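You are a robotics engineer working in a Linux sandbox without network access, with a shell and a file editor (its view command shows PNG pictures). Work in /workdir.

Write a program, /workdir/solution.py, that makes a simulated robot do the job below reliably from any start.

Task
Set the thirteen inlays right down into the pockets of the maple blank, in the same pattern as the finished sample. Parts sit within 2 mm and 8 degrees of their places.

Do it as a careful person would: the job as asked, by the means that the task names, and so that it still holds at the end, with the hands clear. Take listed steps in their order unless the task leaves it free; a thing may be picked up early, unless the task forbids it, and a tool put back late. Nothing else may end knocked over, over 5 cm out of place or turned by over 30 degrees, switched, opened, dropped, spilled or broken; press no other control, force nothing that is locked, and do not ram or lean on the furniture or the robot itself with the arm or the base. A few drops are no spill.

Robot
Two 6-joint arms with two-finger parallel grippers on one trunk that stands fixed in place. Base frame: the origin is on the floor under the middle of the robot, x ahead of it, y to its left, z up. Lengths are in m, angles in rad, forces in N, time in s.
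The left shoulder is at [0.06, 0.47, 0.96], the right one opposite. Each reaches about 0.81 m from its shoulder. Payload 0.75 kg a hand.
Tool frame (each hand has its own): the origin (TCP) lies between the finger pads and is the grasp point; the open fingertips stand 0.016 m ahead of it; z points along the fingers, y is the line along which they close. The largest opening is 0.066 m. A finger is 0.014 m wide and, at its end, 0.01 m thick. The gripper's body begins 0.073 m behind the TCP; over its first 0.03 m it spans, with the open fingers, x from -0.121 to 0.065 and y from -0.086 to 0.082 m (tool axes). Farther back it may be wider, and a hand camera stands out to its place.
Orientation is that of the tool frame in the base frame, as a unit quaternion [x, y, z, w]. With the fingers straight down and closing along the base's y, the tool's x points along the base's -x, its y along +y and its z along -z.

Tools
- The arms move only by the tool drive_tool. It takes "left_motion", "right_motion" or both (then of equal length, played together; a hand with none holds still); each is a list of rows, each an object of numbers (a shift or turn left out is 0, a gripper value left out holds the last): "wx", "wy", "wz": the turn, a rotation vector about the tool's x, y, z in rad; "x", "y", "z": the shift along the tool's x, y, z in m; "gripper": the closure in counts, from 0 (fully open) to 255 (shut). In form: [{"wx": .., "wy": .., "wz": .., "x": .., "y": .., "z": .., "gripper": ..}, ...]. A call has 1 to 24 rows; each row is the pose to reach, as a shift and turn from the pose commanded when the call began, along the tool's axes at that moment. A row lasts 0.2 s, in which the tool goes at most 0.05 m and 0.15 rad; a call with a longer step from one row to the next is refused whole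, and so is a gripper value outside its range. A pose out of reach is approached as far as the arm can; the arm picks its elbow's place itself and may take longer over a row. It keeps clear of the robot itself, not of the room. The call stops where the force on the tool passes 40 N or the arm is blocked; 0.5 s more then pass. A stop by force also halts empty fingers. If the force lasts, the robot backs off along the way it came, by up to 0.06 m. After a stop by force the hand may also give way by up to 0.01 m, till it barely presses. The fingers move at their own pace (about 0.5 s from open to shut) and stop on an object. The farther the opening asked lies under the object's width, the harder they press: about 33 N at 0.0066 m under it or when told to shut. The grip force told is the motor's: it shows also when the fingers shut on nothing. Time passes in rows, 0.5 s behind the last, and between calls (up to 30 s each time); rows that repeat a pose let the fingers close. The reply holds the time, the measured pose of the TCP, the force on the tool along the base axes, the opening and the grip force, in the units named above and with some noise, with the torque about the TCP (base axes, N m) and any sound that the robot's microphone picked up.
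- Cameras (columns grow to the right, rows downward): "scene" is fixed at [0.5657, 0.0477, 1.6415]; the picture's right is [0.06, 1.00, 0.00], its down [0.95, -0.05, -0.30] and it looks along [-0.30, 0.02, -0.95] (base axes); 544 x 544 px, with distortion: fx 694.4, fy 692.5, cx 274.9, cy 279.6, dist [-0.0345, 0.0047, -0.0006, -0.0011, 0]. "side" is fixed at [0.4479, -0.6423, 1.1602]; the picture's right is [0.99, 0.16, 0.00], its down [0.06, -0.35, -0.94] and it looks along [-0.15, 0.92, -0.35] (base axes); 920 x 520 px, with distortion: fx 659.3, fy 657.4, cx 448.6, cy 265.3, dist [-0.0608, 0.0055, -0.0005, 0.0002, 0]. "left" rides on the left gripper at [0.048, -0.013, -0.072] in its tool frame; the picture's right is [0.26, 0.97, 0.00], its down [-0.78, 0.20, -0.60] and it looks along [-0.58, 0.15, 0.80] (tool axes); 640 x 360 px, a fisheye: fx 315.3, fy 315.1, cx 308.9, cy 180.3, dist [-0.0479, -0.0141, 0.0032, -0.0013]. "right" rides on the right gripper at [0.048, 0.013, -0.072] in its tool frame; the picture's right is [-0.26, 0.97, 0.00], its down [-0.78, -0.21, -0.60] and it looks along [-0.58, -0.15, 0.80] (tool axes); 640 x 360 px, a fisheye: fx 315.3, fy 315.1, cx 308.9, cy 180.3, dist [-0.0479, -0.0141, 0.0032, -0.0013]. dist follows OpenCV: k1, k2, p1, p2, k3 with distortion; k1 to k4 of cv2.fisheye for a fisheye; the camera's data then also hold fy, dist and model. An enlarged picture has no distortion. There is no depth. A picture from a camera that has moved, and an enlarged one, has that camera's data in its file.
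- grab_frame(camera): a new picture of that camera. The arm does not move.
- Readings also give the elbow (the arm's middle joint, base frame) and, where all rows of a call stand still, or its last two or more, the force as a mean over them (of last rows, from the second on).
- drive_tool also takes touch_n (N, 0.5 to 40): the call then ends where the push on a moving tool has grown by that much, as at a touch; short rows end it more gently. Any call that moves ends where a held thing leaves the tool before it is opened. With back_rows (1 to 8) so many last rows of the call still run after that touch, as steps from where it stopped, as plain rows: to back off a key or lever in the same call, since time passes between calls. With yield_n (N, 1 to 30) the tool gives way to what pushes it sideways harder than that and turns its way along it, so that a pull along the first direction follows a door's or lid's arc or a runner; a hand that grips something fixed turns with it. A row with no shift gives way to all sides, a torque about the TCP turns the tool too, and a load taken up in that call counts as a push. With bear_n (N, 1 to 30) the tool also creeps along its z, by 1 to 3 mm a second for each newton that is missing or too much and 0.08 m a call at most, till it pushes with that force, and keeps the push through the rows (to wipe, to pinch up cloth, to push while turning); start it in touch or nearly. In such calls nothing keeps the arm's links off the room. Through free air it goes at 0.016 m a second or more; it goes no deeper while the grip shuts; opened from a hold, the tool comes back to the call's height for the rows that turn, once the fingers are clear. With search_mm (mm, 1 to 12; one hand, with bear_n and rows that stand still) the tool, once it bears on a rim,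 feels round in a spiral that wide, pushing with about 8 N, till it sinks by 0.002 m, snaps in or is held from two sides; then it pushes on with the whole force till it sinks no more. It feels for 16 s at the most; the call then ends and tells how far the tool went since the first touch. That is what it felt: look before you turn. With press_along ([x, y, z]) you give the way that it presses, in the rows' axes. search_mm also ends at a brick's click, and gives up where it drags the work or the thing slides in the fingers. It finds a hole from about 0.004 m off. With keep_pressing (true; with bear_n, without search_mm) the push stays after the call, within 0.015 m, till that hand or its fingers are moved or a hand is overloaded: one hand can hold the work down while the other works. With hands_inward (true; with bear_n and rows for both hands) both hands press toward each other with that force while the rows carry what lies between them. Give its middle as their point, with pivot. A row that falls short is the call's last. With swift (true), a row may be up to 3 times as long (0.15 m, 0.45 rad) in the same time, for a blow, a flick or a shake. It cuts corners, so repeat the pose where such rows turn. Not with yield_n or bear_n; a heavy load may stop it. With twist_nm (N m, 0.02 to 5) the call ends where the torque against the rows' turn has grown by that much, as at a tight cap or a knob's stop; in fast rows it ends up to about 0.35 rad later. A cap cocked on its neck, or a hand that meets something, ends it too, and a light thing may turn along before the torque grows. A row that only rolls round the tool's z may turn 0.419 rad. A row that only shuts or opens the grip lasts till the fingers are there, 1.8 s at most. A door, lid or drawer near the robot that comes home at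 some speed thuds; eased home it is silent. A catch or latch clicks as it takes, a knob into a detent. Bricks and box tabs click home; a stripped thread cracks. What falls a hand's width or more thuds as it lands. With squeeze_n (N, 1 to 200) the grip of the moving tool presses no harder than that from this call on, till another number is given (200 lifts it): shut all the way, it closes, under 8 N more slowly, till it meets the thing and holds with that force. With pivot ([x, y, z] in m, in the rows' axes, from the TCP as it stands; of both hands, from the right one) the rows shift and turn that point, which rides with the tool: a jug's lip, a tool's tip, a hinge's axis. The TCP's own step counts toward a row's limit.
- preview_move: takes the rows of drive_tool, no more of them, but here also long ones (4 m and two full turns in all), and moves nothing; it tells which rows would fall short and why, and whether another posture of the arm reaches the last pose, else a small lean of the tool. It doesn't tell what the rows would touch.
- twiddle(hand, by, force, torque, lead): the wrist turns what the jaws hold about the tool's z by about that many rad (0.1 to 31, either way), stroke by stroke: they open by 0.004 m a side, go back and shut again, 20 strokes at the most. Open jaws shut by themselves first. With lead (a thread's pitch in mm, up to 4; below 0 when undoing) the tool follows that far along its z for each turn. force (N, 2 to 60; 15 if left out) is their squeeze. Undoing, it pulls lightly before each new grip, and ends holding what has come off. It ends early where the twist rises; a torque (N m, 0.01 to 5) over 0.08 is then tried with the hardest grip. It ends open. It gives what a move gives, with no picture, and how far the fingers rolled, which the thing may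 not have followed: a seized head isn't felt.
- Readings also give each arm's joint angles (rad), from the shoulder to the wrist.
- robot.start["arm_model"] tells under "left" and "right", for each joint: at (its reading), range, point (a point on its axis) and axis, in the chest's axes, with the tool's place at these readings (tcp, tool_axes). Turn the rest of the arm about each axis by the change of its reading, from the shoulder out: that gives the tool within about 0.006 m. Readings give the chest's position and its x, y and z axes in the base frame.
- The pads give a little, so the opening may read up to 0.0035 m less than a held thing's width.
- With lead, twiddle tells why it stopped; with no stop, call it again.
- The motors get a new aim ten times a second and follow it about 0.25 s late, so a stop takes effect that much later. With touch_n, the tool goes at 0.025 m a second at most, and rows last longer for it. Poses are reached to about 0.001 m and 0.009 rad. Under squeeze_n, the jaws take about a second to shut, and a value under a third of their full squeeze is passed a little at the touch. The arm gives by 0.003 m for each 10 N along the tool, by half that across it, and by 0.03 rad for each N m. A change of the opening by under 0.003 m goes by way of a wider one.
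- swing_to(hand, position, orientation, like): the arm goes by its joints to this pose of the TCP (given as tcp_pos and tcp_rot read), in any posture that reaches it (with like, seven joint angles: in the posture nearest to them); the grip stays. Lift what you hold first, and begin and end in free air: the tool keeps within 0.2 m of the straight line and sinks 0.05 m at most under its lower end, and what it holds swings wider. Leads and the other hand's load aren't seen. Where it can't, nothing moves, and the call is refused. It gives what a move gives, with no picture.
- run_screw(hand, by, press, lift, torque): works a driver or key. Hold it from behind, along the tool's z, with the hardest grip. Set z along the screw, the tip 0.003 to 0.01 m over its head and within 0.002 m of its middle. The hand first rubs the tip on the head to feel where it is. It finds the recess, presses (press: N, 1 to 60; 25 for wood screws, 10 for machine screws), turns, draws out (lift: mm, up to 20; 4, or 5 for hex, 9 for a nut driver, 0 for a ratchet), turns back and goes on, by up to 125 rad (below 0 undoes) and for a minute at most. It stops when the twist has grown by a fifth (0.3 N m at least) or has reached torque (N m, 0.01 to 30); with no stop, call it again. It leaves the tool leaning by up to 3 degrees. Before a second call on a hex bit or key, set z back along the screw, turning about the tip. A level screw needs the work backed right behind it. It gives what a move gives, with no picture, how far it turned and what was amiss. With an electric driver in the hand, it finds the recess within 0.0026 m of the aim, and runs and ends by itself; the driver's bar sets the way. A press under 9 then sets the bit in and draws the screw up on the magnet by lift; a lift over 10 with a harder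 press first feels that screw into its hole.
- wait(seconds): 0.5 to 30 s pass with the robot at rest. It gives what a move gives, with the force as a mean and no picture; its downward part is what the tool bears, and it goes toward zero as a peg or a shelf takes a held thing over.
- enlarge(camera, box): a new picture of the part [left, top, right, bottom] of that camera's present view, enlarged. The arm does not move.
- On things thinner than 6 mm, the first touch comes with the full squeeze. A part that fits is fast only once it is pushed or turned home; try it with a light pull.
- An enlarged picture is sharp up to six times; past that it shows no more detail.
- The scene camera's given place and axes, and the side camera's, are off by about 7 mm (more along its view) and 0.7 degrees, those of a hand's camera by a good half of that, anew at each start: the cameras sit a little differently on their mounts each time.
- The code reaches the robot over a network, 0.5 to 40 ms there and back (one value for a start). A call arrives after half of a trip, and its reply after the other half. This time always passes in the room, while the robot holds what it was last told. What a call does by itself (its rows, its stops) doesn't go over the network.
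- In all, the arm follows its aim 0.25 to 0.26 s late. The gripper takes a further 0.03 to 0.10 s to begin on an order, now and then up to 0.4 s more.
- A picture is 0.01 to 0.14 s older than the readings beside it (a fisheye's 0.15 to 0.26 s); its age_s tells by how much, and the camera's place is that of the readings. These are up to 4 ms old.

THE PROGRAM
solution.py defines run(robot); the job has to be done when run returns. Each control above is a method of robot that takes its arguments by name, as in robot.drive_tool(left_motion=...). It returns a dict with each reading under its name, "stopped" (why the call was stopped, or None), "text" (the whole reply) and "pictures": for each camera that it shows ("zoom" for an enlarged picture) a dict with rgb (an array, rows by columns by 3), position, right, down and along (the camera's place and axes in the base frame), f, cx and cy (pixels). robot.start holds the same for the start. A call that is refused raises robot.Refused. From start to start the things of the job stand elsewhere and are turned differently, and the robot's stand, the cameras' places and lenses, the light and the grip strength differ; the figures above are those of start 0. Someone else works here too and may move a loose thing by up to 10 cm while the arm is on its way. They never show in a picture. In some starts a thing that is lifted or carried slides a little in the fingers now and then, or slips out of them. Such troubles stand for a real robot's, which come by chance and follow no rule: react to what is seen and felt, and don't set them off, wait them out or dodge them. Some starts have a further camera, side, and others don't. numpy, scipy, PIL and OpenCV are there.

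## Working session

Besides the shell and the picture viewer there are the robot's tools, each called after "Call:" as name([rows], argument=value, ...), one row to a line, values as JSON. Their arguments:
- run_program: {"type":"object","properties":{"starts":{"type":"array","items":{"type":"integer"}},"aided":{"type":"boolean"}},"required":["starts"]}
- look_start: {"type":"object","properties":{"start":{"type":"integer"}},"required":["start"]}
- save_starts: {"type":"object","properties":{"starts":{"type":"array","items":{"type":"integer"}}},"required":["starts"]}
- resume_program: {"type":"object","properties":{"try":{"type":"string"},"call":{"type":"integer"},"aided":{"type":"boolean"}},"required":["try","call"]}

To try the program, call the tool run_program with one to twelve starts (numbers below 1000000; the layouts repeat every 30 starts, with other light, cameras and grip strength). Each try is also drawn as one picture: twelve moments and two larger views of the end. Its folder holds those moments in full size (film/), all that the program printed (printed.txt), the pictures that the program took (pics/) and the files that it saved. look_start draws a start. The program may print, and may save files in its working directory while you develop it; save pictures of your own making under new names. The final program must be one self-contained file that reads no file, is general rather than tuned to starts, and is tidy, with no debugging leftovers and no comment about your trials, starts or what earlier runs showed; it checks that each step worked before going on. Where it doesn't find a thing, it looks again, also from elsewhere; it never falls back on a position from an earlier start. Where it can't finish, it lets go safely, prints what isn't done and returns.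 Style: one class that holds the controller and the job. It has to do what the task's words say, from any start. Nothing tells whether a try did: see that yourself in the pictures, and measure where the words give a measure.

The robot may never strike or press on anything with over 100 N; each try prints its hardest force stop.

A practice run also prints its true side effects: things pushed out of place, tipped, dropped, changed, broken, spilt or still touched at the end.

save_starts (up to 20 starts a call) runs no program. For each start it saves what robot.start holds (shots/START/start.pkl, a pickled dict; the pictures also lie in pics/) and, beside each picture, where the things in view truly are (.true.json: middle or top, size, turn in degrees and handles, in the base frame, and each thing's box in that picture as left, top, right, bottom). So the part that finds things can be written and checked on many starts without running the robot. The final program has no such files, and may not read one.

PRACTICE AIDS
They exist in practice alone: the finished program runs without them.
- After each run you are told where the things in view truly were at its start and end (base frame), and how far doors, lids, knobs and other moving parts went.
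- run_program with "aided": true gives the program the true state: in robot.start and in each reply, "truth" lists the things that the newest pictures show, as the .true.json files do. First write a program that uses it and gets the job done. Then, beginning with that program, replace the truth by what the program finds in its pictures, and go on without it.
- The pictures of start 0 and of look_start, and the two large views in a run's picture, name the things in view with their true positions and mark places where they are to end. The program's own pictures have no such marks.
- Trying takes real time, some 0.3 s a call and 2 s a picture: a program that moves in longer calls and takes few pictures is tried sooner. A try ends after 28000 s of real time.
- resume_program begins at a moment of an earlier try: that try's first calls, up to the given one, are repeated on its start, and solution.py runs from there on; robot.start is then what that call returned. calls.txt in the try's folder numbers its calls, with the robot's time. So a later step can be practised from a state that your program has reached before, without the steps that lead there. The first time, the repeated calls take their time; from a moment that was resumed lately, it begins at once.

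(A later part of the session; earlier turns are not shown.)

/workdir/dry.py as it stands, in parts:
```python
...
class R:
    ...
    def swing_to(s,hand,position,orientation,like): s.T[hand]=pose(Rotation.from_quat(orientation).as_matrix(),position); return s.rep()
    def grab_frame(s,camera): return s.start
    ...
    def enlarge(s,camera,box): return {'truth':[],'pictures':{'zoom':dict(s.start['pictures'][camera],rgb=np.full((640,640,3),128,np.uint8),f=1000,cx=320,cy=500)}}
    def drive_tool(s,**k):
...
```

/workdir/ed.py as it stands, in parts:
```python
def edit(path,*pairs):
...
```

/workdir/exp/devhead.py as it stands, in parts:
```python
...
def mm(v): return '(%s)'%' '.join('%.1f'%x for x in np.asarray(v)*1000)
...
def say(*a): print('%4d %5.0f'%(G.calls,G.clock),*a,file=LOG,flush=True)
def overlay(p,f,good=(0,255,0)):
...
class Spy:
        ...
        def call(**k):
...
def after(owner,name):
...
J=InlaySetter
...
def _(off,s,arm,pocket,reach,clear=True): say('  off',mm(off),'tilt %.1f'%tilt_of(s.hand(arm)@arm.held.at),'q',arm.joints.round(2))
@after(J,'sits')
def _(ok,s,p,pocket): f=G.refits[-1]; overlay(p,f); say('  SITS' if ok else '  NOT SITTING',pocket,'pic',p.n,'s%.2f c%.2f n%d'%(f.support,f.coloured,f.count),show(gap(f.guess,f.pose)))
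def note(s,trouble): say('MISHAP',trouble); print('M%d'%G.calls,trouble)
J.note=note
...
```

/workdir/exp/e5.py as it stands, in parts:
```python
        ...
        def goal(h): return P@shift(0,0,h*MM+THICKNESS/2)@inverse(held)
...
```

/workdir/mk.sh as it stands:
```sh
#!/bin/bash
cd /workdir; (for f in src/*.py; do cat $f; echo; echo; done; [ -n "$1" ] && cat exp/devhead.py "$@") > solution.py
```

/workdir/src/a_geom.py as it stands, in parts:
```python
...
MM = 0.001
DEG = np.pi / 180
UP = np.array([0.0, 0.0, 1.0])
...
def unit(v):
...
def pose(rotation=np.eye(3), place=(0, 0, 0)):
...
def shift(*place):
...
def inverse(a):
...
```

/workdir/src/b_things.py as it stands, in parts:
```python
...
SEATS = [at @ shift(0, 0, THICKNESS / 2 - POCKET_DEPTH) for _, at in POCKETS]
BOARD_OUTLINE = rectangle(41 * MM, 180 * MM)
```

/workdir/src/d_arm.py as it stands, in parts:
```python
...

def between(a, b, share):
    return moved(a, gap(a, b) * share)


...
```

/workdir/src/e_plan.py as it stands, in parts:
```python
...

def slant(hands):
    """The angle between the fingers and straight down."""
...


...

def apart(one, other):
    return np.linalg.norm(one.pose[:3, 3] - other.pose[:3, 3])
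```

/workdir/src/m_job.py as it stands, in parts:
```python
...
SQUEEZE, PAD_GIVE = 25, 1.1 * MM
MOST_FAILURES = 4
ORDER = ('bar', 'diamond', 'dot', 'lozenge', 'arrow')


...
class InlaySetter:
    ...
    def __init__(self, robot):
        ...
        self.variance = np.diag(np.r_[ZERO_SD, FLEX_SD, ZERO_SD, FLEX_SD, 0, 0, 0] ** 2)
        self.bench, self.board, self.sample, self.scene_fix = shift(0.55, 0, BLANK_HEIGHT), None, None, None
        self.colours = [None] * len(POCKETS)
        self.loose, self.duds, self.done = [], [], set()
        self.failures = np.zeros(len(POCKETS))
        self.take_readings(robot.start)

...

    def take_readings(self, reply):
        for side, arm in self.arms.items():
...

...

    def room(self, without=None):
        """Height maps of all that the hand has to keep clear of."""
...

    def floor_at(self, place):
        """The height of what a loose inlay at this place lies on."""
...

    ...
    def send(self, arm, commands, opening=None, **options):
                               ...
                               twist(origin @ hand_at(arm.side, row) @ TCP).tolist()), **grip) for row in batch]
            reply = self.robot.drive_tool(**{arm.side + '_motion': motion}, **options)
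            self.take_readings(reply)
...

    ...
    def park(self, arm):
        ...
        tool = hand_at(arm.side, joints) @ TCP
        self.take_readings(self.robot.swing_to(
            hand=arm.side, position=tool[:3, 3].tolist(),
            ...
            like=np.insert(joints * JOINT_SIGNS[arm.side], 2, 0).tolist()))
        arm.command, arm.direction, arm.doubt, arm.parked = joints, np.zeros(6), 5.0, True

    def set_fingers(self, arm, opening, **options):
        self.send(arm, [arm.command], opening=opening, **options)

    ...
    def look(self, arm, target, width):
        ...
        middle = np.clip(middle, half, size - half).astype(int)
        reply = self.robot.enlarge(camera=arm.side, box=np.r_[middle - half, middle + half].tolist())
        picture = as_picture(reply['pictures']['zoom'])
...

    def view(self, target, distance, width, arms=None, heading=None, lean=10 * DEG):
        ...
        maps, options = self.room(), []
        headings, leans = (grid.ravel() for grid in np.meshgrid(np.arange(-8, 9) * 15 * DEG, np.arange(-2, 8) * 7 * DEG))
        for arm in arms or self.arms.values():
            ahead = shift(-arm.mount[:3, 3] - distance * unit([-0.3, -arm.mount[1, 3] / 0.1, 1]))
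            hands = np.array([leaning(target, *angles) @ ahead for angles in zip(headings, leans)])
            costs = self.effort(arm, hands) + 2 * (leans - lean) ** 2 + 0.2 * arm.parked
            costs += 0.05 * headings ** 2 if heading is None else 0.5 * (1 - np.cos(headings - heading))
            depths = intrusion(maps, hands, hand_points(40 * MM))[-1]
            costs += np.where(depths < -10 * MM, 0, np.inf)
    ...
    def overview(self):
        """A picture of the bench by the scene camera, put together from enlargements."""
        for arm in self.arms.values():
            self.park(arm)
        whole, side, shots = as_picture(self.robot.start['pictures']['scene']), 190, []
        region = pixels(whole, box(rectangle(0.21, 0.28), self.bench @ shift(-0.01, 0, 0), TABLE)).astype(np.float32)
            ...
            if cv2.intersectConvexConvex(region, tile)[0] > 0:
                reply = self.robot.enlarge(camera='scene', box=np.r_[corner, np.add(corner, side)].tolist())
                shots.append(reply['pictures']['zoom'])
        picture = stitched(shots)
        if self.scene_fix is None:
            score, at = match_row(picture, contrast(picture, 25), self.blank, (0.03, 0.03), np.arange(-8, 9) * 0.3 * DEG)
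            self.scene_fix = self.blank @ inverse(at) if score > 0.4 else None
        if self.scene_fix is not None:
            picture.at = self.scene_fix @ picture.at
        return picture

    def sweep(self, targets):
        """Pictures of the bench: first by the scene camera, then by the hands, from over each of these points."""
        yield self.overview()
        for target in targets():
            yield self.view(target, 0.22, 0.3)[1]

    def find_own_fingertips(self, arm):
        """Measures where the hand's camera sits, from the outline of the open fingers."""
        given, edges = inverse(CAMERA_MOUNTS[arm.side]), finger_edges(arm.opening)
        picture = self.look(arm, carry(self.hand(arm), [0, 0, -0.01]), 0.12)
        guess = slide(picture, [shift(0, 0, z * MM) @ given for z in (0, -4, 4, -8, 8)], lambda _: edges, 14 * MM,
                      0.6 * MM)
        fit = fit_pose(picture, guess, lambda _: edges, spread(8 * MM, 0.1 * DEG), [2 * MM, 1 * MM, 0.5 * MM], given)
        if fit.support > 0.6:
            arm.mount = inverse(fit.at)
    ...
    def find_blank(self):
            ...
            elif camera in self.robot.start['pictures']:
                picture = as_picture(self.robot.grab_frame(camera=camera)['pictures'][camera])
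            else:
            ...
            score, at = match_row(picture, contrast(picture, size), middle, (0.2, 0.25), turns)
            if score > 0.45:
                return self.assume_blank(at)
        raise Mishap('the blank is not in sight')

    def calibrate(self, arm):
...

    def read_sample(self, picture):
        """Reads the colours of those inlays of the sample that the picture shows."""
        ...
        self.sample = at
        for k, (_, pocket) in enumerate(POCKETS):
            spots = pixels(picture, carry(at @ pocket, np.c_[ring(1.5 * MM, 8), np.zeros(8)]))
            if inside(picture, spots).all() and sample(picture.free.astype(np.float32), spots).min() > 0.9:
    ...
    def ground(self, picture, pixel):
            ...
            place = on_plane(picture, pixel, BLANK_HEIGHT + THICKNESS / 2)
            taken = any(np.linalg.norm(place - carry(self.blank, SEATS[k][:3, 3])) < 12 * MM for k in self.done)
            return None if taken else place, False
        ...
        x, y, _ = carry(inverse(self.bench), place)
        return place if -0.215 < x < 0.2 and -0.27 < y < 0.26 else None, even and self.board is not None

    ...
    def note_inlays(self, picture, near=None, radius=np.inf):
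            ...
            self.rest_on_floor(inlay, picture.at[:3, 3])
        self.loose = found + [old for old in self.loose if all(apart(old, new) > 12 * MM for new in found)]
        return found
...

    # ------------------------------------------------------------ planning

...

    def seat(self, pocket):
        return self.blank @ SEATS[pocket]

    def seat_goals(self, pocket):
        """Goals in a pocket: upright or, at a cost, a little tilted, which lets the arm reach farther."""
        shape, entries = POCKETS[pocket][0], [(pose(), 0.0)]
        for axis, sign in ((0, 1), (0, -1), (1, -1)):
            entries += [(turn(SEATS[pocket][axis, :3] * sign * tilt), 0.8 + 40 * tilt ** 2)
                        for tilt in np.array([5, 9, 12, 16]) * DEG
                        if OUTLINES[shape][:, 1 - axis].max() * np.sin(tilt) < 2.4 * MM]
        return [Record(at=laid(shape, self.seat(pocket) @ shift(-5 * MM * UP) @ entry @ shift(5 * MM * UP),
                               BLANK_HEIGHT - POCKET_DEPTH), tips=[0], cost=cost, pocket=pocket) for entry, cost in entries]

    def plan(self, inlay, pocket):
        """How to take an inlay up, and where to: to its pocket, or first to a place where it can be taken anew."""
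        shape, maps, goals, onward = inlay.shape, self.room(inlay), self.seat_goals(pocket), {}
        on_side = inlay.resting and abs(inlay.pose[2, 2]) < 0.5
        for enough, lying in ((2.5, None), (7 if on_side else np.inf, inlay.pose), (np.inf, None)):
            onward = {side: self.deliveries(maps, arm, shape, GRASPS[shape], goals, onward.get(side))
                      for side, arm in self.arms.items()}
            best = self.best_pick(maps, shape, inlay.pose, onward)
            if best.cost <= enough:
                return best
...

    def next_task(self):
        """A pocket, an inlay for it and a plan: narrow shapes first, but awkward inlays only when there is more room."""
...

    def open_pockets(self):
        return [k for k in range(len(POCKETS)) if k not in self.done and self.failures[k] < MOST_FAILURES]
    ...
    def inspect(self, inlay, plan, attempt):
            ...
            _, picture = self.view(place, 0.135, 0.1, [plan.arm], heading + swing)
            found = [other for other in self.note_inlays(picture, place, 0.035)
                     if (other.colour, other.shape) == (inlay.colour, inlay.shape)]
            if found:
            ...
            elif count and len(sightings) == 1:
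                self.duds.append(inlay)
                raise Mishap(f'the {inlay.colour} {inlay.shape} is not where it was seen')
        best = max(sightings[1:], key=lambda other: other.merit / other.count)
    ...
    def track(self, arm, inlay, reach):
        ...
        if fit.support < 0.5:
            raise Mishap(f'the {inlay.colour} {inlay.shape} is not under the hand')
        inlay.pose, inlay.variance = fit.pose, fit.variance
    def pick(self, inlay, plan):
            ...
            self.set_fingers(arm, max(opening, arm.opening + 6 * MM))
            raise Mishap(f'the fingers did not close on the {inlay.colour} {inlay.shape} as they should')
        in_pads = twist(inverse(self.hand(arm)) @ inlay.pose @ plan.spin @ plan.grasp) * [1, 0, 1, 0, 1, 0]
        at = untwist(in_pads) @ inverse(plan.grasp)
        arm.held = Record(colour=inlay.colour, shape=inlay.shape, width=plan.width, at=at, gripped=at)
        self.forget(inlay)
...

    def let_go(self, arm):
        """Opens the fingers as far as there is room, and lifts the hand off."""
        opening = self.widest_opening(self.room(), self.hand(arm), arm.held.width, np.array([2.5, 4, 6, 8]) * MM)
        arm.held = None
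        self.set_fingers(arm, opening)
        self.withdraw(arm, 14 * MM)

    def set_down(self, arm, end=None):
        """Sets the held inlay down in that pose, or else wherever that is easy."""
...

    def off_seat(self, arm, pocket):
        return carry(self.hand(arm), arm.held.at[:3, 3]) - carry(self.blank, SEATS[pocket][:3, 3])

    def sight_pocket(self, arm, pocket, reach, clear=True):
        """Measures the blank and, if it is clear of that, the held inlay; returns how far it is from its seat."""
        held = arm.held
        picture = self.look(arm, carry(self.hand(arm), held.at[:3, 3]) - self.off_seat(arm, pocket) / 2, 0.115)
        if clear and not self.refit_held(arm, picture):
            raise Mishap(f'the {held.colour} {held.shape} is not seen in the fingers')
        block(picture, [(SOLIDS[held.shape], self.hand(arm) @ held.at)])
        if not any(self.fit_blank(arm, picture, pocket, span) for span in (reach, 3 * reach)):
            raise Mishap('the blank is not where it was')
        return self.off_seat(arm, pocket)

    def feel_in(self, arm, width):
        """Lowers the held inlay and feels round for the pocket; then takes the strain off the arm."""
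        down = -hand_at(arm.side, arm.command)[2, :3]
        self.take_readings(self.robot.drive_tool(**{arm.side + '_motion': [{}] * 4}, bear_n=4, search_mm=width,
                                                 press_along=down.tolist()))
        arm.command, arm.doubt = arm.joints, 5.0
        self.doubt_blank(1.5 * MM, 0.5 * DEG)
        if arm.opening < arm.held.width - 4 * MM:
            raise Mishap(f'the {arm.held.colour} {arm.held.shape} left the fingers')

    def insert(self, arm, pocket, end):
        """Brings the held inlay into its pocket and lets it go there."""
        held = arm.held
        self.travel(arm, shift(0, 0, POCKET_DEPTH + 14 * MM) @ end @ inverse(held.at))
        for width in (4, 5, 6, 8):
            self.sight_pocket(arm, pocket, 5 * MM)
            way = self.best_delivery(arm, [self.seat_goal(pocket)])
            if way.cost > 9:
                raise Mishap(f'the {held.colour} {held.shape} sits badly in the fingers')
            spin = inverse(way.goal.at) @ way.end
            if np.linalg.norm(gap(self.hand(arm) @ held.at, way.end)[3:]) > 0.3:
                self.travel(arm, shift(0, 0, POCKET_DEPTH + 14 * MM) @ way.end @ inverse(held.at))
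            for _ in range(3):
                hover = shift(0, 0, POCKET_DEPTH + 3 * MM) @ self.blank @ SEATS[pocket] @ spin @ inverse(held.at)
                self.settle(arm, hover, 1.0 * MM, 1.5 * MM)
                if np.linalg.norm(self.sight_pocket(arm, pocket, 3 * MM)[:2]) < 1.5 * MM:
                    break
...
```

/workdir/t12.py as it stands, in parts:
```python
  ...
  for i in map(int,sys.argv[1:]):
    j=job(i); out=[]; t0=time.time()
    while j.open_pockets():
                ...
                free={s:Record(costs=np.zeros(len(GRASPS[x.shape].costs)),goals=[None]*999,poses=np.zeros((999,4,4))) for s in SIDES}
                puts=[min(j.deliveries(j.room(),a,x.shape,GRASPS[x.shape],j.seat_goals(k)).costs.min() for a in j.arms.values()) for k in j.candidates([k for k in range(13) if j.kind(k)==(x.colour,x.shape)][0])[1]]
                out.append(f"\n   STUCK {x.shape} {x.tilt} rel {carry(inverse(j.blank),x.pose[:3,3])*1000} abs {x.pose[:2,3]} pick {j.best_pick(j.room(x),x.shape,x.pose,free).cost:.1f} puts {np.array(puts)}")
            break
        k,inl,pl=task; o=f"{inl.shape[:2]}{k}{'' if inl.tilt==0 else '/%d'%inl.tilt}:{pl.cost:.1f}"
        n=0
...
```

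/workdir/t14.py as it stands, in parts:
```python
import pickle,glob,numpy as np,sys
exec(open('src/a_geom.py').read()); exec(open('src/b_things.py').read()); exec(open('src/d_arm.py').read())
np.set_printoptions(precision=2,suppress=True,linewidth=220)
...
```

View /tmp/m.png

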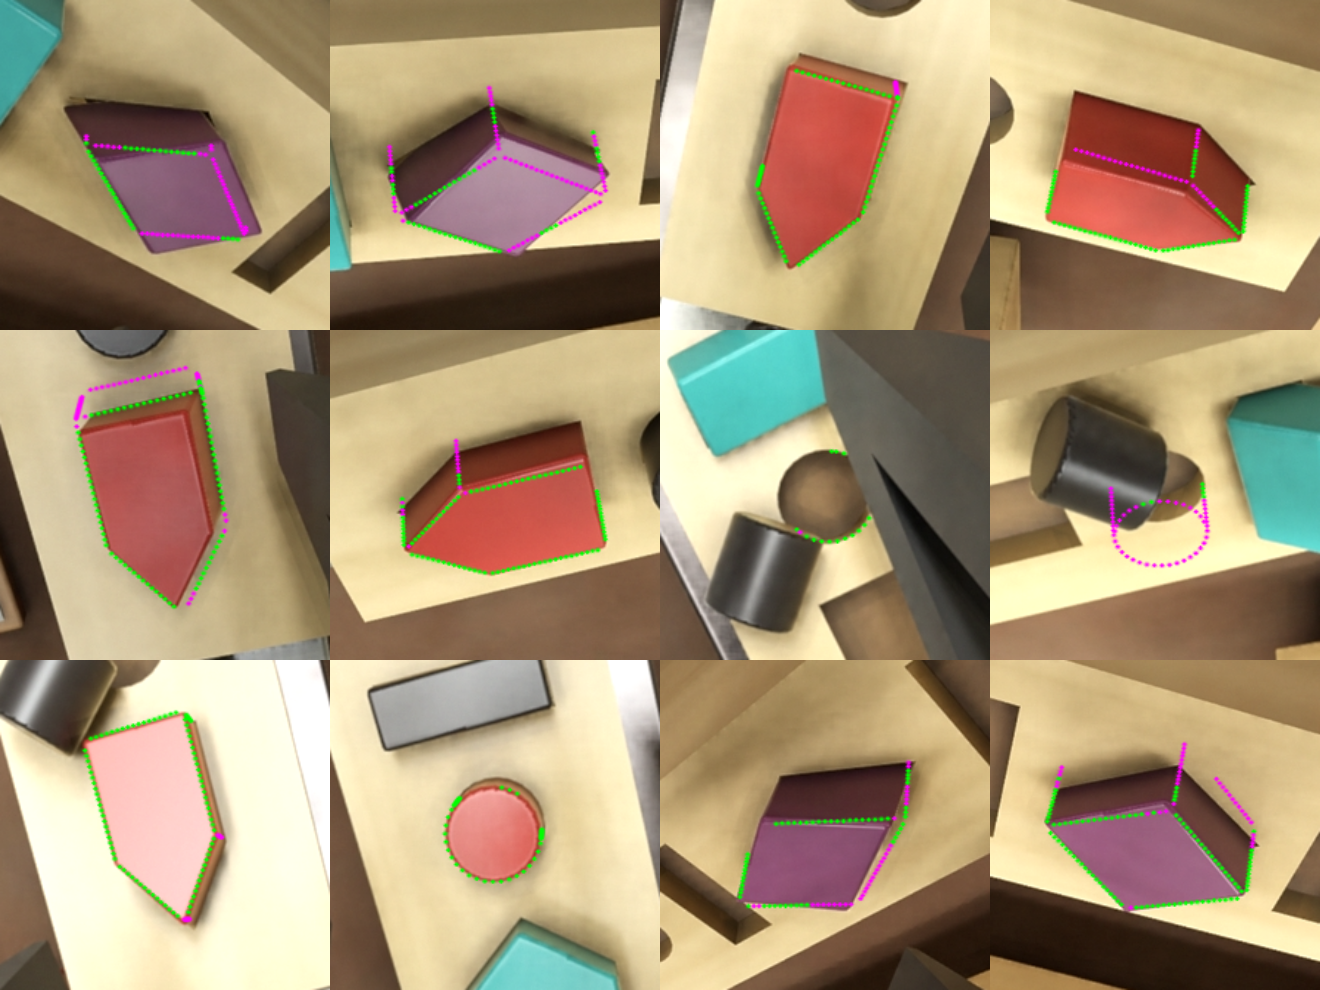

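```bash
cd /workdir && cat > /tmp/e3.py <<'EOF'
from ed import edit
edit('src/e_plan.py',
"def slant(hands):", '''def foot(at):
    """The middle of the lower face of an inlay that stands about upright."""
    return at[:3, 3] - THICKNESS / 2 * np.sign(at[2, 2]) * at[:3, 2]


def slant(hands):''')
edit('src/b_things.py',
"BOARD_OUTLINE = ", "SAMPLE_BODY = prism(rectangle(24 * MM, 170 * MM), TABLE - SAMPLE_HEIGHT, 0, step=1.0)\nBOARD_OUTLINE = ")
edit('src/m_job.py',
"MOST_FAILURES = 4\nORDER = ('bar', 'diamond', 'dot', 'lozenge', 'arrow')\n",
"""MOST_FAILURES, MOST_SEARCHES = 7, 4
HEADINGS, LEANS = (grid.ravel() for grid in np.meshgrid(np.arange(-8, 9) * 15 * DEG, np.arange(-2, 9) * 7 * DEG))
""",
"""        self.bench, self.board, self.sample, self.scene_fix = shift(0.55, 0, BLANK_HEIGHT), None, None, None
        self.colours = [None] * len(POCKETS)
        self.loose, self.duds, self.done = [], [], set()
        self.failures = np.zeros(len(POCKETS))
""",
"""        self.bench = self.board = self.sample = self.scene_fix = None
        self.colours, self.earlier = [None] * len(POCKETS), []
        self.loose, self.phantoms, self.done = [], [], set()
        self.failures, self.searches = np.zeros(len(POCKETS)), 0
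""",
"    def take_readings(self, reply):", '''    def call(self, control, **arguments):
        try:
            return getattr(self.robot, control)(**arguments)
        except self.robot.Refused as refusal:
            raise Mishap(f'{control} was refused: {refusal}') from refusal

    def take_readings(self, reply):''',
("    def room(self", "    def floor_at"), '''    def seat(self, pocket):
        return self.blank @ SEATS[pocket]

    def room(self, without=None, filled=None):
        """Height maps of all that the hand has to keep clear of: first the robot's stand, then what is on the bench."""
        things = [box(rectangle(0.1, 0.7), shift(0.1, 0, 0), 0.845)]
        if self.bench is None:
            return height_maps(things + [box(rectangle(0.4, 0.6), shift(0.6, 0, 0), 0.85)])
        things += [box(rectangle(0.2, 0.15), self.bench @ shift(0, 0.41, 0), 0.8),
                   box(rectangle(0.03, 0.15), self.bench @ shift(0.045, 0.4, 0), 0.85),
                   box(rectangle(0.1, 0.3), self.bench @ shift(0.29, 0.3, 0), 0.95),
                   box(rectangle(27 * MM, 186 * MM), self.blank, TABLE + 10 * MM),
                   box(rectangle(19 * MM, 186 * MM), self.blank, BLANK_HEIGHT)]
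        if self.sample is not None:
            things.append(carry(self.sample, SAMPLE_BODY.corners))
        if self.board is not None:
            things.append(box(BOARD_OUTLINE, self.board, BOARD_HEIGHT - 1 * MM))
        things += [carry(self.seat(k), SOLIDS[POCKETS[k][0]].corners) for k in (self.done if filled is None else filled)]
        things += [carry(inlay.pose, SOLIDS[inlay.shape].corners) for inlay in self.loose if inlay is not without]
        return height_maps(things)

''',
"    def seat(self, pocket):\n        return self.blank @ SEATS[pocket]\n\n    def seat_goals", "    def seat_goals",
"self.robot.drive_tool(**{arm.side + '_motion': motion}, **options)", "self.call('drive_tool', **{arm.side + '_motion': motion}, **options)",
("        self.take_readings(self.robot.swing_to(", "        arm.command, arm.direction, arm.doubt, arm.parked"),
"""        self.take_readings(self.call('swing_to', hand=arm.side, position=tool[:3, 3].tolist(),
                                     orientation=Rotation.from_matrix(tool[:3, :3]).as_quat().tolist(),
                                     like=np.insert(joints * JOINT_SIGNS[arm.side], 2, 0).tolist()))
""",
"self.robot.enlarge(camera=arm.side,", "self.call('enlarge', camera=arm.side,",
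"self.robot.enlarge(camera='scene',", "self.call('enlarge', camera='scene',",
"self.robot.grab_frame(camera=camera)", "self.call('grab_frame', camera=camera)",
("        headings, leans = (grid.ravel()", "            depths = intrusion"), '''        for arm in arms or self.arms.values():
            ahead = shift(-arm.mount[:3, 3] - distance * unit([-0.3, -arm.mount[1, 3] / 0.1, 1]))
            hands = np.array([leaning(target, *angles) @ ahead for angles in zip(HEADINGS, LEANS)])
            costs = self.effort(arm, hands) + 2 * (LEANS - lean) ** 2 + 0.2 * arm.parked
            costs += 0.05 * HEADINGS ** 2 if heading is None else 0.5 * (1 - np.cos(HEADINGS - heading))
''',
("        picture = stitched(shots)\n", "    def sweep"), '''        picture = stitched(shots)
        if self.scene_fix is None:
            score, at = match_row(picture, contrast(picture, 25), self.blank, (0.03, 0.03), np.arange(-8, 9) * 0.3 * DEG)
            self.scene_fix = self.blank @ inverse(at) if score > 0.4 else None
        if self.scene_fix is not None:
            picture.at = self.scene_fix @ picture.at
            self.find_sample(picture)
            self.follow_blank(picture)
        self.find_board(picture)
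        return picture

    def follow_blank(self, picture):
        """Notices in an overview whether the blank has been moved, and where to."""
        free = picture.free
        block(picture, [] if self.sample is None else [(SAMPLE_BODY, self.sample)])
        image, picture.free, picture.bodies = contrast(picture, 25), free, []
        here = match_row(picture, image, self.blank, (4 * MM, 4 * MM), np.arange(-2, 3) * 0.5 * DEG)
        anywhere = match_row(picture, image, self.bench, (0.16, 0.16), np.arange(-45, 46) * DEG)
        if anywhere[0] > max(0.35, here[0] + 0.08):
            self.assume_blank(anywhere[1])

''',
"""            if score > 0.45:
                return self.assume_blank(at)
""", """            if score > 0.45:
                self.bench = at if self.bench is None else self.bench
                return self.assume_blank(at)
""",
("    def read_sample(self", "        for k, (_, pocket) in enumerate(POCKETS):\n            spots"), '''    def find_sample(self, picture):
        """Finds the sample as a row of coloured patches behind the blank; returns whether the picture shows it."""
        image = (1 - 2 * np.max([paint(picture, colour, 0.8) for colour in COLOURS], 0)) * picture.free
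        places = [] if self.sample is None else [(self.sample, (0.015, 0.015), np.arange(-3, 4))]
        places.append((shift(0.11, 0, SAMPLE_HEIGHT - BLANK_HEIGHT) @ self.blank, (0.065, 0.12), np.arange(-25, 26)))
        for frame, search, turns in places:
            score, at = match_row(picture, image, frame, search, turns * DEG)
            if score > 0.25:
                self.sample = at
                return True
        return False

    def read_sample(self, picture):
        """Reads the colours of those inlays of the sample that the picture shows."""
        if not self.find_sample(picture):
            return
        tints = [paint(picture, colour, 0.8) for colour in COLOURS]
''',
"carry(at @ pocket, np.c_[ring(1.5", "carry(self.sample @ pocket, np.c_[ring(1.5",
"carry(self.blank, SEATS[k][:3, 3])) < 12", "self.seat(k)[:3, 3]) < 12",
"-0.215 < x < 0.2 and", "-0.203 < x < 0.2 and",
("        self.loose = found + [old", "    # ------------------------------------------------------------ planning"), '''        found = [inlay for inlay in found if not any(alike(inlay, phantom) for phantom in self.phantoms)]
        self.loose = found + [old for old in self.loose if all(apart(old, new) > 12 * MM for new in found)]
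        return found

    def forget(self, inlay):
        self.loose = [other for other in self.loose if other is not inlay]

    def candidates(self, kind):
        """The likeliest loose inlays of a kind and the empty pockets for them, both from right to left."""
        pockets = [k for k in range(len(POCKETS)) if k not in self.done and self.kind(k) == kind]
        inlays = sorted((inlay for inlay in self.loose if kind_of(inlay) == kind), key=lambda inlay: -inlay.support)
        return sorted(inlays[:len(pockets)], key=lambda inlay: inlay.pose[1, 3]), pockets

    def lacking(self):
        """The kinds of which fewer loose inlays are known than there are empty pockets."""
        lists = {kind: self.candidates(kind) for kind in map(self.kind, self.open_pockets())}
        return {kind for kind, (inlays, pockets) in lists.items() if len(inlays) < len(pockets)}

    def survey(self, overview):
        """Lists the loose inlays anew; where the overview shows too few, those seen before are kept in mind."""
        former, self.loose = self.loose, []
        self.note_inlays(overview)
        lacking = self.lacking()
        for old in former:
            if kind_of(old) in lacking and not any(alike(old, new) for new in self.loose):
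                old.support = 0.4
                self.loose.append(old)

    def search(self):
        """Looks the bench over with the hands, from another side each time, till no inlay is lacking."""
        self.searches += 1
        if self.searches % 2 == 0:
            self.phantoms = []
        swing = (0, 1.2, -1.2, 0.6)[self.searches % 4]
        for y, xs in ((0.15, (-0.15, -0.04, 0.06)), (0, (0.06, -0.04, -0.15)), (-0.15, (-0.15, -0.04, 0.06))):
            for x in xs:
                if self.lacking():
                    target = carry(self.bench, [x, y, TABLE - BLANK_HEIGHT])
                    self.note_inlays(self.view(target, 0.22, 0.3, heading=swing - 5 * y, lean=0)[1])

''',
("    def next_task(self", "    def open_pockets"), '''    def order_pockets(self):
        """Settles which of each two neighbouring pockets is filled first, so that the fingers have the most room."""
        def cost(pocket, filled):
            shape, maps = POCKETS[pocket][0], self.room(filled=filled)
            return min(50, *((self.deliveries(maps, arm, shape, GRASPS[shape], self.seat_goals(pocket)).costs
                              + GRASPS[shape].costs).min() for arm in self.arms.values()))

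        orders = {True: (0.0, [])}
        for pocket in range(len(POCKETS)):
            options = {later: [(total + cost(pocket, filled), earlier + [filled])
                               for first, (total, earlier) in orders.items()
                               for filled in [[pocket - 1] * (not first) + [pocket + 1] * later]]
                       for later in (False, True)[:len(POCKETS) - pocket]}
            orders = {later: min(ways) for later, ways in options.items()}
        self.earlier = orders[False][1]

    def next_task(self):
        """A pocket whose turn it is, an inlay for it and a plan; awkward inlays wait till there is more room."""
        pockets, best = self.open_pockets(), Record(cost=np.inf)
        tolls = {k: self.failures[k] + 10 * len(set(self.earlier[k]) & set(pockets)) for k in pockets}
        for pocket in sorted(pockets, key=tolls.get):
            inlays, alternatives = self.candidates(self.kind(pocket))
            if len(inlays) == len(alternatives) and self.failures[pocket] < 2:
                inlays = [inlays[alternatives.index(pocket)]]
            for inlay in inlays if best.cost > tolls[pocket] + 4 else ():
                plan = self.plan(inlay, pocket)
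                if plan.cost + tolls[pocket] < best.cost:
                    best = Record(cost=plan.cost + tolls[pocket], pocket=pocket, inlay=inlay, plan=plan)
        return best if np.isfinite(best.cost) else None

''',
"""self.note_inlays(picture, place, 0.035)
                     if (other.colour, other.shape) == (inlay.colour, inlay.shape)]""", "self.note_inlays(picture, place, 0.035) if kind_of(other) == kind_of(inlay)]",
"""                self.duds.append(inlay)
                raise Mishap(f'the {inlay.colour} {inlay.shape} is not where it was seen')""",
"""                self.phantoms.append(inlay)
                self.forget(inlay)
                raise Mishap(f'the {name(inlay)} is not where it was seen')""",
"raise Mishap(f'the {inlay.colour} {inlay.shape} is not under the hand')", "raise Mishap(f'the {name(inlay)} is not under the hand')",
"            self.duds.append(inlay)\n", "",
"close on the {inlay.colour} {inlay.shape} as", "close on the {name(inlay)} as",
"at=at, gripped=at)", "at=at, gripped=at,\n                          first=at)",
("    def let_go(self", "    def set_down"), '''    def let_go(self, arm):
        """Opens the fingers as far as there is room, and lifts the hand off."""
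        width, arm.held = max(arm.held.width, arm.opening), None
        self.set_fingers(arm, self.widest_opening(self.room(), self.hand(arm), width, np.array([3, 5, 8, 12]) * MM))
        self.withdraw(arm, 14 * MM)

''',
("    def off_seat", None), '''    def off_seat(self, arm, pocket):
        """How far the held inlay's lower face is from the pocket's floor."""
        return foot(self.hand(arm) @ arm.held.at) - foot(self.seat(pocket))

    def sight_pocket(self, arm, pocket, reach, clear=True):
        """Measures the blank and, if it is clear of that, the held inlay; returns how far it is from its seat."""
        held = arm.held
        picture = self.look(arm, carry(self.hand(arm), held.at[:3, 3]) - self.off_seat(arm, pocket) / 2, 0.115)
        if clear and not self.refit_held(arm, picture):
            raise Mishap(f'the {name(held)} is not seen in the fingers')
        block(picture, [(SOLIDS[held.shape], self.hand(arm) @ held.at)])
        self.require_blank(arm, picture, pocket, reach)
        return self.off_seat(arm, pocket)

    def require_blank(self, arm, picture, pocket, reach):
        if not any(self.fit_blank(arm, picture, pocket, span) for span in (reach, 3 * reach)):
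            raise Mishap('the blank is not where it was')

    def hover(self, arm, pocket):
        """Holds the inlay just over its pocket, and returns the hand's pose with the inlay seated.

        The inlay starts a little short, because the soft arm slides outward once it bears on the rim.
        """
        held = arm.held
        self.sight_pocket(arm, pocket, 5 * MM)
        way = self.best_delivery(arm, self.seat_goals(pocket))
        if way.cost > 12 or np.linalg.norm(gap(held.first, held.at)[3:]) > 14 * DEG:
            raise Mishap(f'the {name(held)} sits badly in the fingers')
        if np.linalg.norm(gap(self.hand(arm) @ held.at, way.end)[3:]) > 0.3:
            self.travel(arm, shift(0, 0, POCKET_DEPTH + 14 * MM) @ way.end @ inverse(held.at))
        entry = inverse(self.blank) @ way.end
        start = shift((POCKET_DEPTH + 3 * MM) * UP - SHORT * outward(arm.side, way.end))
        for _ in range(3):
            self.settle(arm, start @ self.blank @ entry @ inverse(held.at), 1.0 * MM, 1.5 * MM)
            self.sight_pocket(arm, pocket, 3 * MM)
            if np.linalg.norm(gap(self.hand(arm) @ held.at, start @ self.blank @ entry)[:2]) < 1.5 * MM:
                break
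        return self.blank @ entry @ inverse(held.at)

    def work_in(self, arm, seated, sway):
        """Lowers the held inlay onto its pocket while the waist sways it and the wrist twists it; then eases off."""
        away = outward(arm.side, seated)
        radius, path = (seated[:3, 3] - SHOULDERS[arm.side]) @ away, []
        for k, height in enumerate(np.r_[6.5, 5, np.linspace(4, 0.5, 16), 0, -1, -2, -2] * MM):
            joints = self.posture(arm, shift(height * UP - SHORT * np.clip((14 - k) / 10, 0, 1) * away) @ seated)
            size = np.clip(min(k - 1, 20 - k) / 2, 0, 1)
            joints[0] += size * sway / radius * np.sin(k * np.pi / 3)
            joints[5] += size * 3 * DEG * (1 if k % 4 < 2 else -1)
            path.append(joints)
        self.follow(arm, path, free=False)
        self.send(arm, [self.posture(arm, shift(0, 0, -2 * MM) @ self.hand(arm)) - SAG] * 2)
        arm.direction = np.zeros(6)
        self.doubt_blank(1 * MM, 0.3 * DEG)

    def insert(self, arm, pocket, end):
        """Brings the held inlay into its pocket and lets it go there."""
        held = arm.held
        self.travel(arm, shift(0, 0, POCKET_DEPTH + 14 * MM) @ end @ inverse(held.at))
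        for attempt, sway in enumerate(np.array([1.8, 1.8, 2.5, 1.2, 2.5, 3.2]) * MM):
            self.work_in(arm, self.hover(arm, pocket), sway)
            off = self.sight_pocket(arm, pocket, 4 * MM, clear=False)
            aside = np.linalg.norm(off[:2])
            if off[2] < 3 * MM and aside < 2.5 * MM or attempt and off[2] < 4 * MM and aside < 1 * MM:
                return self.let_go(arm)
            self.withdraw(arm, 14 * MM)
        raise Mishap(f'the {name(held)} does not go into its pocket')

    # ------------------------------------------------------------ checking the work

    def judge(self, picture, pocket):
        """How the right inlay sits in a pocket, by a picture in which the blank has been fitted."""
        seat, (colour, shape), bodies = self.seat(pocket), self.kind(pocket), picture.bodies
        picture.bodies = [(solid, at) for solid, at in bodies if np.linalg.norm(at[:3, 3] - seat[:3, 3]) > 5 * MM]
        picture.bodies += [(SOLIDS[POCKETS[k][0]], self.seat(k)) for k in self.done - {pocket}]
        variance = scatter([0.5 * MM, 0.5 * MM, 3 * MM], [5 * DEG, 5 * DEG, 2 * DEG])
        fit = refit_inlay(picture, Record(colour=colour, shape=shape), seat, variance, 3 * MM, BLANK_HEIGHT + 1 * MM)
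        picture.bodies, off = bodies, gap(seat, fit.pose)
        if fit.support < 0.5 or fit.coloured < 0.5 or np.linalg.norm(off[:2]) > 2.5 * MM:
            return OUT
        flush = off[2] < 1.5 * MM and np.linalg.norm(off[:2]) < 1 * MM and np.linalg.norm(off[3:]) < 5 * DEG
        return HOME if flush else PROUD

    def check(self, pockets, arm=None, heading=None):
        """Looks at neighbouring pockets, from where that arm is or else from this heading, and judges each."""
        middle = pockets[len(pockets) // 2]
        if arm:
            self.withdraw(arm, 12 * MM, opening=40 * MM)
            picture = self.look(arm, self.seat(middle)[:3, 3], 0.11)
        else:
            arm, picture = self.view(self.seat(middle)[:3, 3], 0.135, 0.12, heading=heading, lean=25 * DEG)
        block(picture, [(SOLIDS[POCKETS[k][0]], self.seat(k)) for k in pockets if k not in self.done])
        self.require_blank(arm, picture, middle, 4 * MM)
        return [self.judge(picture, k) for k in pockets]

    def press_home(self, pocket):
        """Presses on an inlay that stands proud of its pocket, with the shut fingertips; returns the arm."""
        top = carry(self.seat(pocket), THICKNESS / 2 * UP)
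        hands = np.array([leaning(top, heading, lean) @ shift(-PAD_HALF_WIDTH * np.sign(lean), 0, 0)
                          for heading, lean in zip(HEADINGS, LEANS)])
        maps = self.room(filled=[])
        costs = {side: self.rate(maps, arm, hands, np.zeros(len(hands)), 0) + 0.2 * arm.parked + 0.1 * HEADINGS ** 2
                 for side, arm in self.arms.items()}
        arm = self.arms[min(costs, key=lambda side: costs[side].min())]
        if np.isinf(costs[arm.side].min()):
            raise Mishap('no hand can press there')
        relative = inverse(self.blank) @ hands[costs[arm.side].argmin()]
        self.travel(arm, shift(0, 0, 16 * MM) @ self.blank @ relative, opening=0, squeeze_n=SQUEEZE)
        self.fit_blank(arm, self.look(arm, top, 0.14), pocket, 5 * MM)
        hand = shift(-SHORT * outward(arm.side, self.seat(pocket))) @ self.blank @ relative
        self.settle(arm, shift(0, 0, 8 * MM) @ hand, 1.5 * MM)
        path = [self.posture(arm, shift(0, 0, height * MM) @ hand) for height in np.r_[6:-5:-0.8, -5, -5]]
        for k, joints in enumerate(path[4:-2]):
            joints[5] += 2 * DEG * (1 if k % 4 < 2 else -1)
        self.follow(arm, path, free=False)
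        self.doubt_blank(1 * MM, 0.3 * DEG)
        self.withdraw(arm, 14 * MM)
        return arm

    def confirm(self, pocket, verdict):
        """Looks again and presses, as need be, till an inlay is right down; otherwise it counts as loose again."""
        self.done.discard(pocket)
        for heading in (0, 0.7, -0.7):
            if verdict == PROUD:
                verdict, = self.check([pocket], self.press_home(pocket))
            if verdict != HOME:
                verdict, = self.check([pocket], heading=heading)
            if verdict == HOME:
                return self.done.add(pocket)
            if verdict == OUT and heading:
                break
        colour, shape = self.kind(pocket)
        self.loose.append(Record(colour=colour, shape=shape, pose=shift(0, 0, 3 * MM) @ self.seat(pocket), support=0.4,
                                 resting=False))
        raise Mishap(f'the {colour} {shape} does not sit in its pocket')

    def review(self):
        """Looks over all the inlays that have been set, and sees to those that are no longer right down."""
        for group in ((0, 1, 2), (3, 4, 5), (6,), (7, 8, 9), (10, 11, 12)):
            pockets = [k for k in group if k in self.done and k not in self.reviewed]
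            for pocket, verdict in zip(pockets, self.check(pockets, heading=0) if pockets else ()):
                if verdict != HOME:
                    self.failures[pocket] += 1
                    self.confirm(pocket, verdict)
                self.reviewed.add(pocket)

    # ------------------------------------------------------------ the whole job

    def fill(self, pocket, inlay, plan):
        """Takes an inlay to its pocket, by way of a resting place where it has to be gripped anew."""
        for _ in range(4):
            inlay = self.inspect(inlay, plan, self.failures[pocket])
            plan = self.plan(inlay, pocket)
            if np.isinf(plan.cost):
                raise Mishap(f'the {name(inlay)} cannot be reached')
            self.pick(inlay, plan)
            if plan.goal.pocket is not None:
                self.reviewed.clear()
                self.insert(plan.arm, pocket, plan.end)
                return self.confirm(pocket, *self.check([pocket], plan.arm))
            inlay = self.set_down(plan.arm, plan.end)
        raise Mishap(f'the {name(inlay)} cannot be turned the right way')

    def free_hands(self):
        """Lifts the hands clear, and sets down what they still hold."""
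        for arm in self.arms.values():
            if arm.held and arm.opening < 3 * MM:
                arm.held = None
            if not arm.parked and arm.command is not None:
                self.withdraw(arm, 20 * MM)
            if arm.held:
                self.set_down(arm)

    def prepare(self):
        """Finds the blank, measures the arms against it, and reads the pattern."""
        self.find_blank()
        for arm in self.arms.values():
            self.calibrate(arm)
        if np.linalg.norm(gap(self.bench, self.blank)[:2]) < 25 * MM:
            self.bench = self.blank
        overview = self.learn_pattern()
        self.order_pockets()
        self.survey(overview)

    def advance(self):
        """Does the next step of the job; returns whether there was one."""
        if self.troubled:
            self.free_hands()
            if self.earlier:
                self.survey(self.overview())
            self.troubled = False
        if not self.earlier:
            self.prepare()
        if self.lacking() and not self.searches:
            self.search()
        task = self.next_task()
        if task:
            self.failures[task.pocket] += 1
            self.fill(task.pocket, task.inlay, task.plan)
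            self.failures[task.pocket] -= 1
        elif self.open_pockets() and self.searches < MOST_SEARCHES:
            self.search()
        elif self.done - self.reviewed:
            self.review()
        else:
            return False
        return True

    def note(self, trouble):
        print(f'Looking again: {trouble}.')

    def run(self):
        mishaps = 0
        while mishaps < (MOST_MISHAPS if self.earlier else 4):
            try:
                if not self.advance():
                    break
            except Mishap as trouble:
                self.note(trouble)
                mishaps, self.troubled = mishaps + 1, True
        self.leave()

    def leave(self):
        """Takes the hands away and tells how far the job has got."""
        for step in (self.free_hands, self.free_hands, self.park_both):
            try:
                step()
            except Mishap as trouble:
                self.note(trouble)
        missing = [f'{self.colours[k] or "the"} {POCKETS[k][0]} (pocket {k + 1} from the right)'
                   for k in range(len(POCKETS)) if k not in self.done]
        print('Not set: ' + ', '.join(missing) if missing else 'All thirteen inlays are set.')


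def run(robot):
    InlaySetter(robot).run()
''',
"MOST_FAILURES, MOST_SEARCHES = 7, 4", "SHORT = 1.3 * MM\nMOST_FAILURES, MOST_SEARCHES, MOST_MISHAPS = 7, 5, 40\nHOME, PROUD, OUT = range(3)",
"self.loose, self.phantoms, self.done = [], [], set()", "self.loose, self.phantoms, self.done, self.reviewed = [], [], set(), set()",
"self.failures, self.searches = np.zeros(len(POCKETS)), 0", "self.failures, self.searches, self.troubled = np.zeros(len(POCKETS)), 0, False",
"    def set_fingers(self", "    def park_both(self):\n        for arm in self.arms.values():\n            self.park(arm)\n\n    def set_fingers(self",
"        for arm in self.arms.values():\n            self.park(arm)\n        whole,", "        self.park_both()\n        whole,",
"        for arm in self.arms.values():\n            self.park(arm)\n        middle,", "        self.park_both()\n        middle,",
)
edit('src/e_plan.py', ("def apart(one", None), '''def apart(one, other):
    return np.linalg.norm(one.pose[:3, 3] - other.pose[:3, 3])


def kind_of(inlay):
    return inlay.colour, inlay.shape


def name(inlay):
    return ' '.join(kind_of(inlay))


def alike(one, other):
    return kind_of(one) == kind_of(other) and apart(one, other) < 12 * MM
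''')
edit('src/d_arm.py', "def between(a, b", '''def outward(side, at):
    """The level direction from the shoulder to a pose."""
    return unit((at[:3, 3] - SHOULDERS[side]) * [1, 1, 0])


def between(a, b''')
edit('exp/devhead.py',
"@after(J,'sits')\ndef _(ok,s,p,pocket): f=G.refits[-1]; overlay(p,f); say('  SITS' if ok else '  NOT SITTING',", "@after(J,'judge')\ndef _(ok,s,p,pocket): f=G.refits[-1]; overlay(p,f); say('  '+['HOME','PROUD','OUT'][ok],",
"def note(s,trouble)", '''_work=J.work_in
def work_in(s,arm,seated,sway):
    a=outward(arm.side,seated); R=np.array([a,np.cross(UP,a),UP]); G.R=R; G.start=R@gap(seated,s.hand(arm))[:3]; G.sway=sway; _work(s,arm,seated,sway); G.working=(seated,R@gap(seated,s.hand(arm))[:3])
J.work_in=work_in
@after(J,'sight_pocket')
def _(off,s,arm,pocket,reach,clear=True):
    if not clear: say('  WORKED',arm.held.shape,'sl%.0f'%(slant(s.hand(arm))/DEG),'sway%.1f'%(G.sway*1e3),'from',mm(G.start),'kin',mm(G.working[1]),'seen',mm(G.R@off),'IN' if off[2]<3*MM else 'RIM')
@after(J,'press_home')
def _(arm,s,pocket): say('  PRESSED',pocket,arm.side,'sl%.0f'%(slant(s.hand(arm))/DEG))
@after(J,'order_pockets')
def _(o,s): say('order',s.earlier)
@after(J,'assume_blank')
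def _(o,s,at): say('assume blank',twist(at)[[0,1,5]])
@after(J,'survey')
def _(o,s,p): say('survey',len(s.loose),'lacking',s.lacking())
@after(J,'search')
def _(o,s): say('SEARCHED',len(s.loose),'lacking',s.lacking())
def note(s,trouble)''')
edit('t12.py', "j=job(i); out=[]; t0=time.time()", "j=job(i); out=[]; t0=time.time(); j.order_pockets(); out.append('ord %.0fs'%(time.time()-t0))",
"j.candidates([k for k in range(13) if j.kind(k)==(x.colour,x.shape)][0])[1]", "j.candidates(kind_of(x))[1]", "k,inl,pl=task;", "k,inl,pl=task.pocket,task.inlay,task.plan;")
EOF
PYTHONPATH=. python3 /tmp/e3.py; (python3 t12.py 3 7 8 9 10 1 > /tmp/a.txt 2>&1 & python3 t12.py 14 22 24 28 12 > /tmp/b.txt 2>&1; wait); cat /tmp/a.txt /tmp/b.txt
```

```text
3 0.610 23s ord 10s ba4:5.8r49t12
7 0.594 13s ord 7s
8 0.605 15s ord 6s ba8:3.6r42t5 ba10:5.1>l43t9 ar12/90:7.3>>l42t0
9 0.576 11s ord 6s
10 0.606 14s ord 5s ba4/24:6.1>r49t9 do5:2.3r48t0
1 0.552 12s ord 7s
14 0.593 27s ord 11s ba4:4.3r43t9 di9/90:5.3>l24t0
22 0.594 11s ord 7s ba4/29:2.6r54t0
24 0.612 39s ord 5s ba10:4.8>l43t9 ba8:5.4>r43t9 di9/90:5.8>l48t0 ar0/90:8.7>r24t0
28 0.594 12s ord 6s ba8:3.5r48t0 ba10:3.7>l42t5
12 0.560 10s ord 7s
```

```bash
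cd /workdir && ./mk.sh exp/none.py && python3 -c "import ast;ast.parse(open('solution.py').read())" && python3 -m pyflakes solution.py 2>/dev/null | head; cat dry.py | head -40
```

```text
# kinematic dry run: checks row limits and python errors, pictures are blank
import runpy, numpy as np, os, pickle, sys
os.makedirs('/tmp/dry',exist_ok=True); os.chdir('/tmp/dry'); G=runpy.run_path('/workdir/solution.py'); globals().update({k:v for k,v in G.items() if not k.startswith('__')})
class R:
    t=0; calls=0
    def __init__(s):
        s.start=pickle.load(open('/workdir/shots/0/start.pkl','rb')); s.T={}; s.o={h:.066 for h in SIDES}; s.start['truth']=pickle.load(open('/workdir/layouts.pkl','rb'))[0]
        for h in SIDES: s.T[h]=pose(Rotation.from_quat(s.start[h+'_tcp_rot']).as_matrix(),s.start[h+'_tcp_pos'])
    def rep(s):
        r=dict(s.start,clock=s.t,stopped=None,text='')
        for h in SIDES: r[h+'_joint angles']=np.insert((joints_for(h,s.T[h]@inverse(TCP))+SAG)*JOINT_SIGNS[h],2,0); r[h+'_opening']=s.o[h]
        return r
    def swing_to(s,hand,position,orientation,like): s.T[hand]=pose(Rotation.from_quat(orientation).as_matrix(),position); return s.rep()
    def grab_frame(s,camera): return s.start
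    def wait(s,**k): return s.rep()
    def enlarge(s,camera,box): return {'truth':[],'pictures':{'zoom':dict(s.start['pictures'][camera],rgb=np.full((640,640,3),128,np.uint8),f=1000,cx=320,cy=500)}}
    def drive_tool(s,**k):
        for h in SIDES:
            if h+'_motion' in k:
                m=k[h+'_motion']; a=np.array([[0]*6]+[[r.get(n,0) for n in ('x','y','z','wx','wy','wz')] for r in m]); d=np.array([gap(untwist(x),untwist(y)) for x,y in zip(a,a[1:])])
                assert len(d)<=24 and np.linalg.norm(d[:,:3],axis=1).max()<.05 and np.linalg.norm(d[:,3:],axis=1).max()<.15,d
                s.T[h]=s.T[h]@untwist(a[-1]); s.o[h]=.066*(1-m[-1]['gripper']/255) if 'gripper' in m[-1] else s.o[h]
        s.t+=.2*len(d)+.5; return s.rep()
r=R(); run(r); print(r.t)
```

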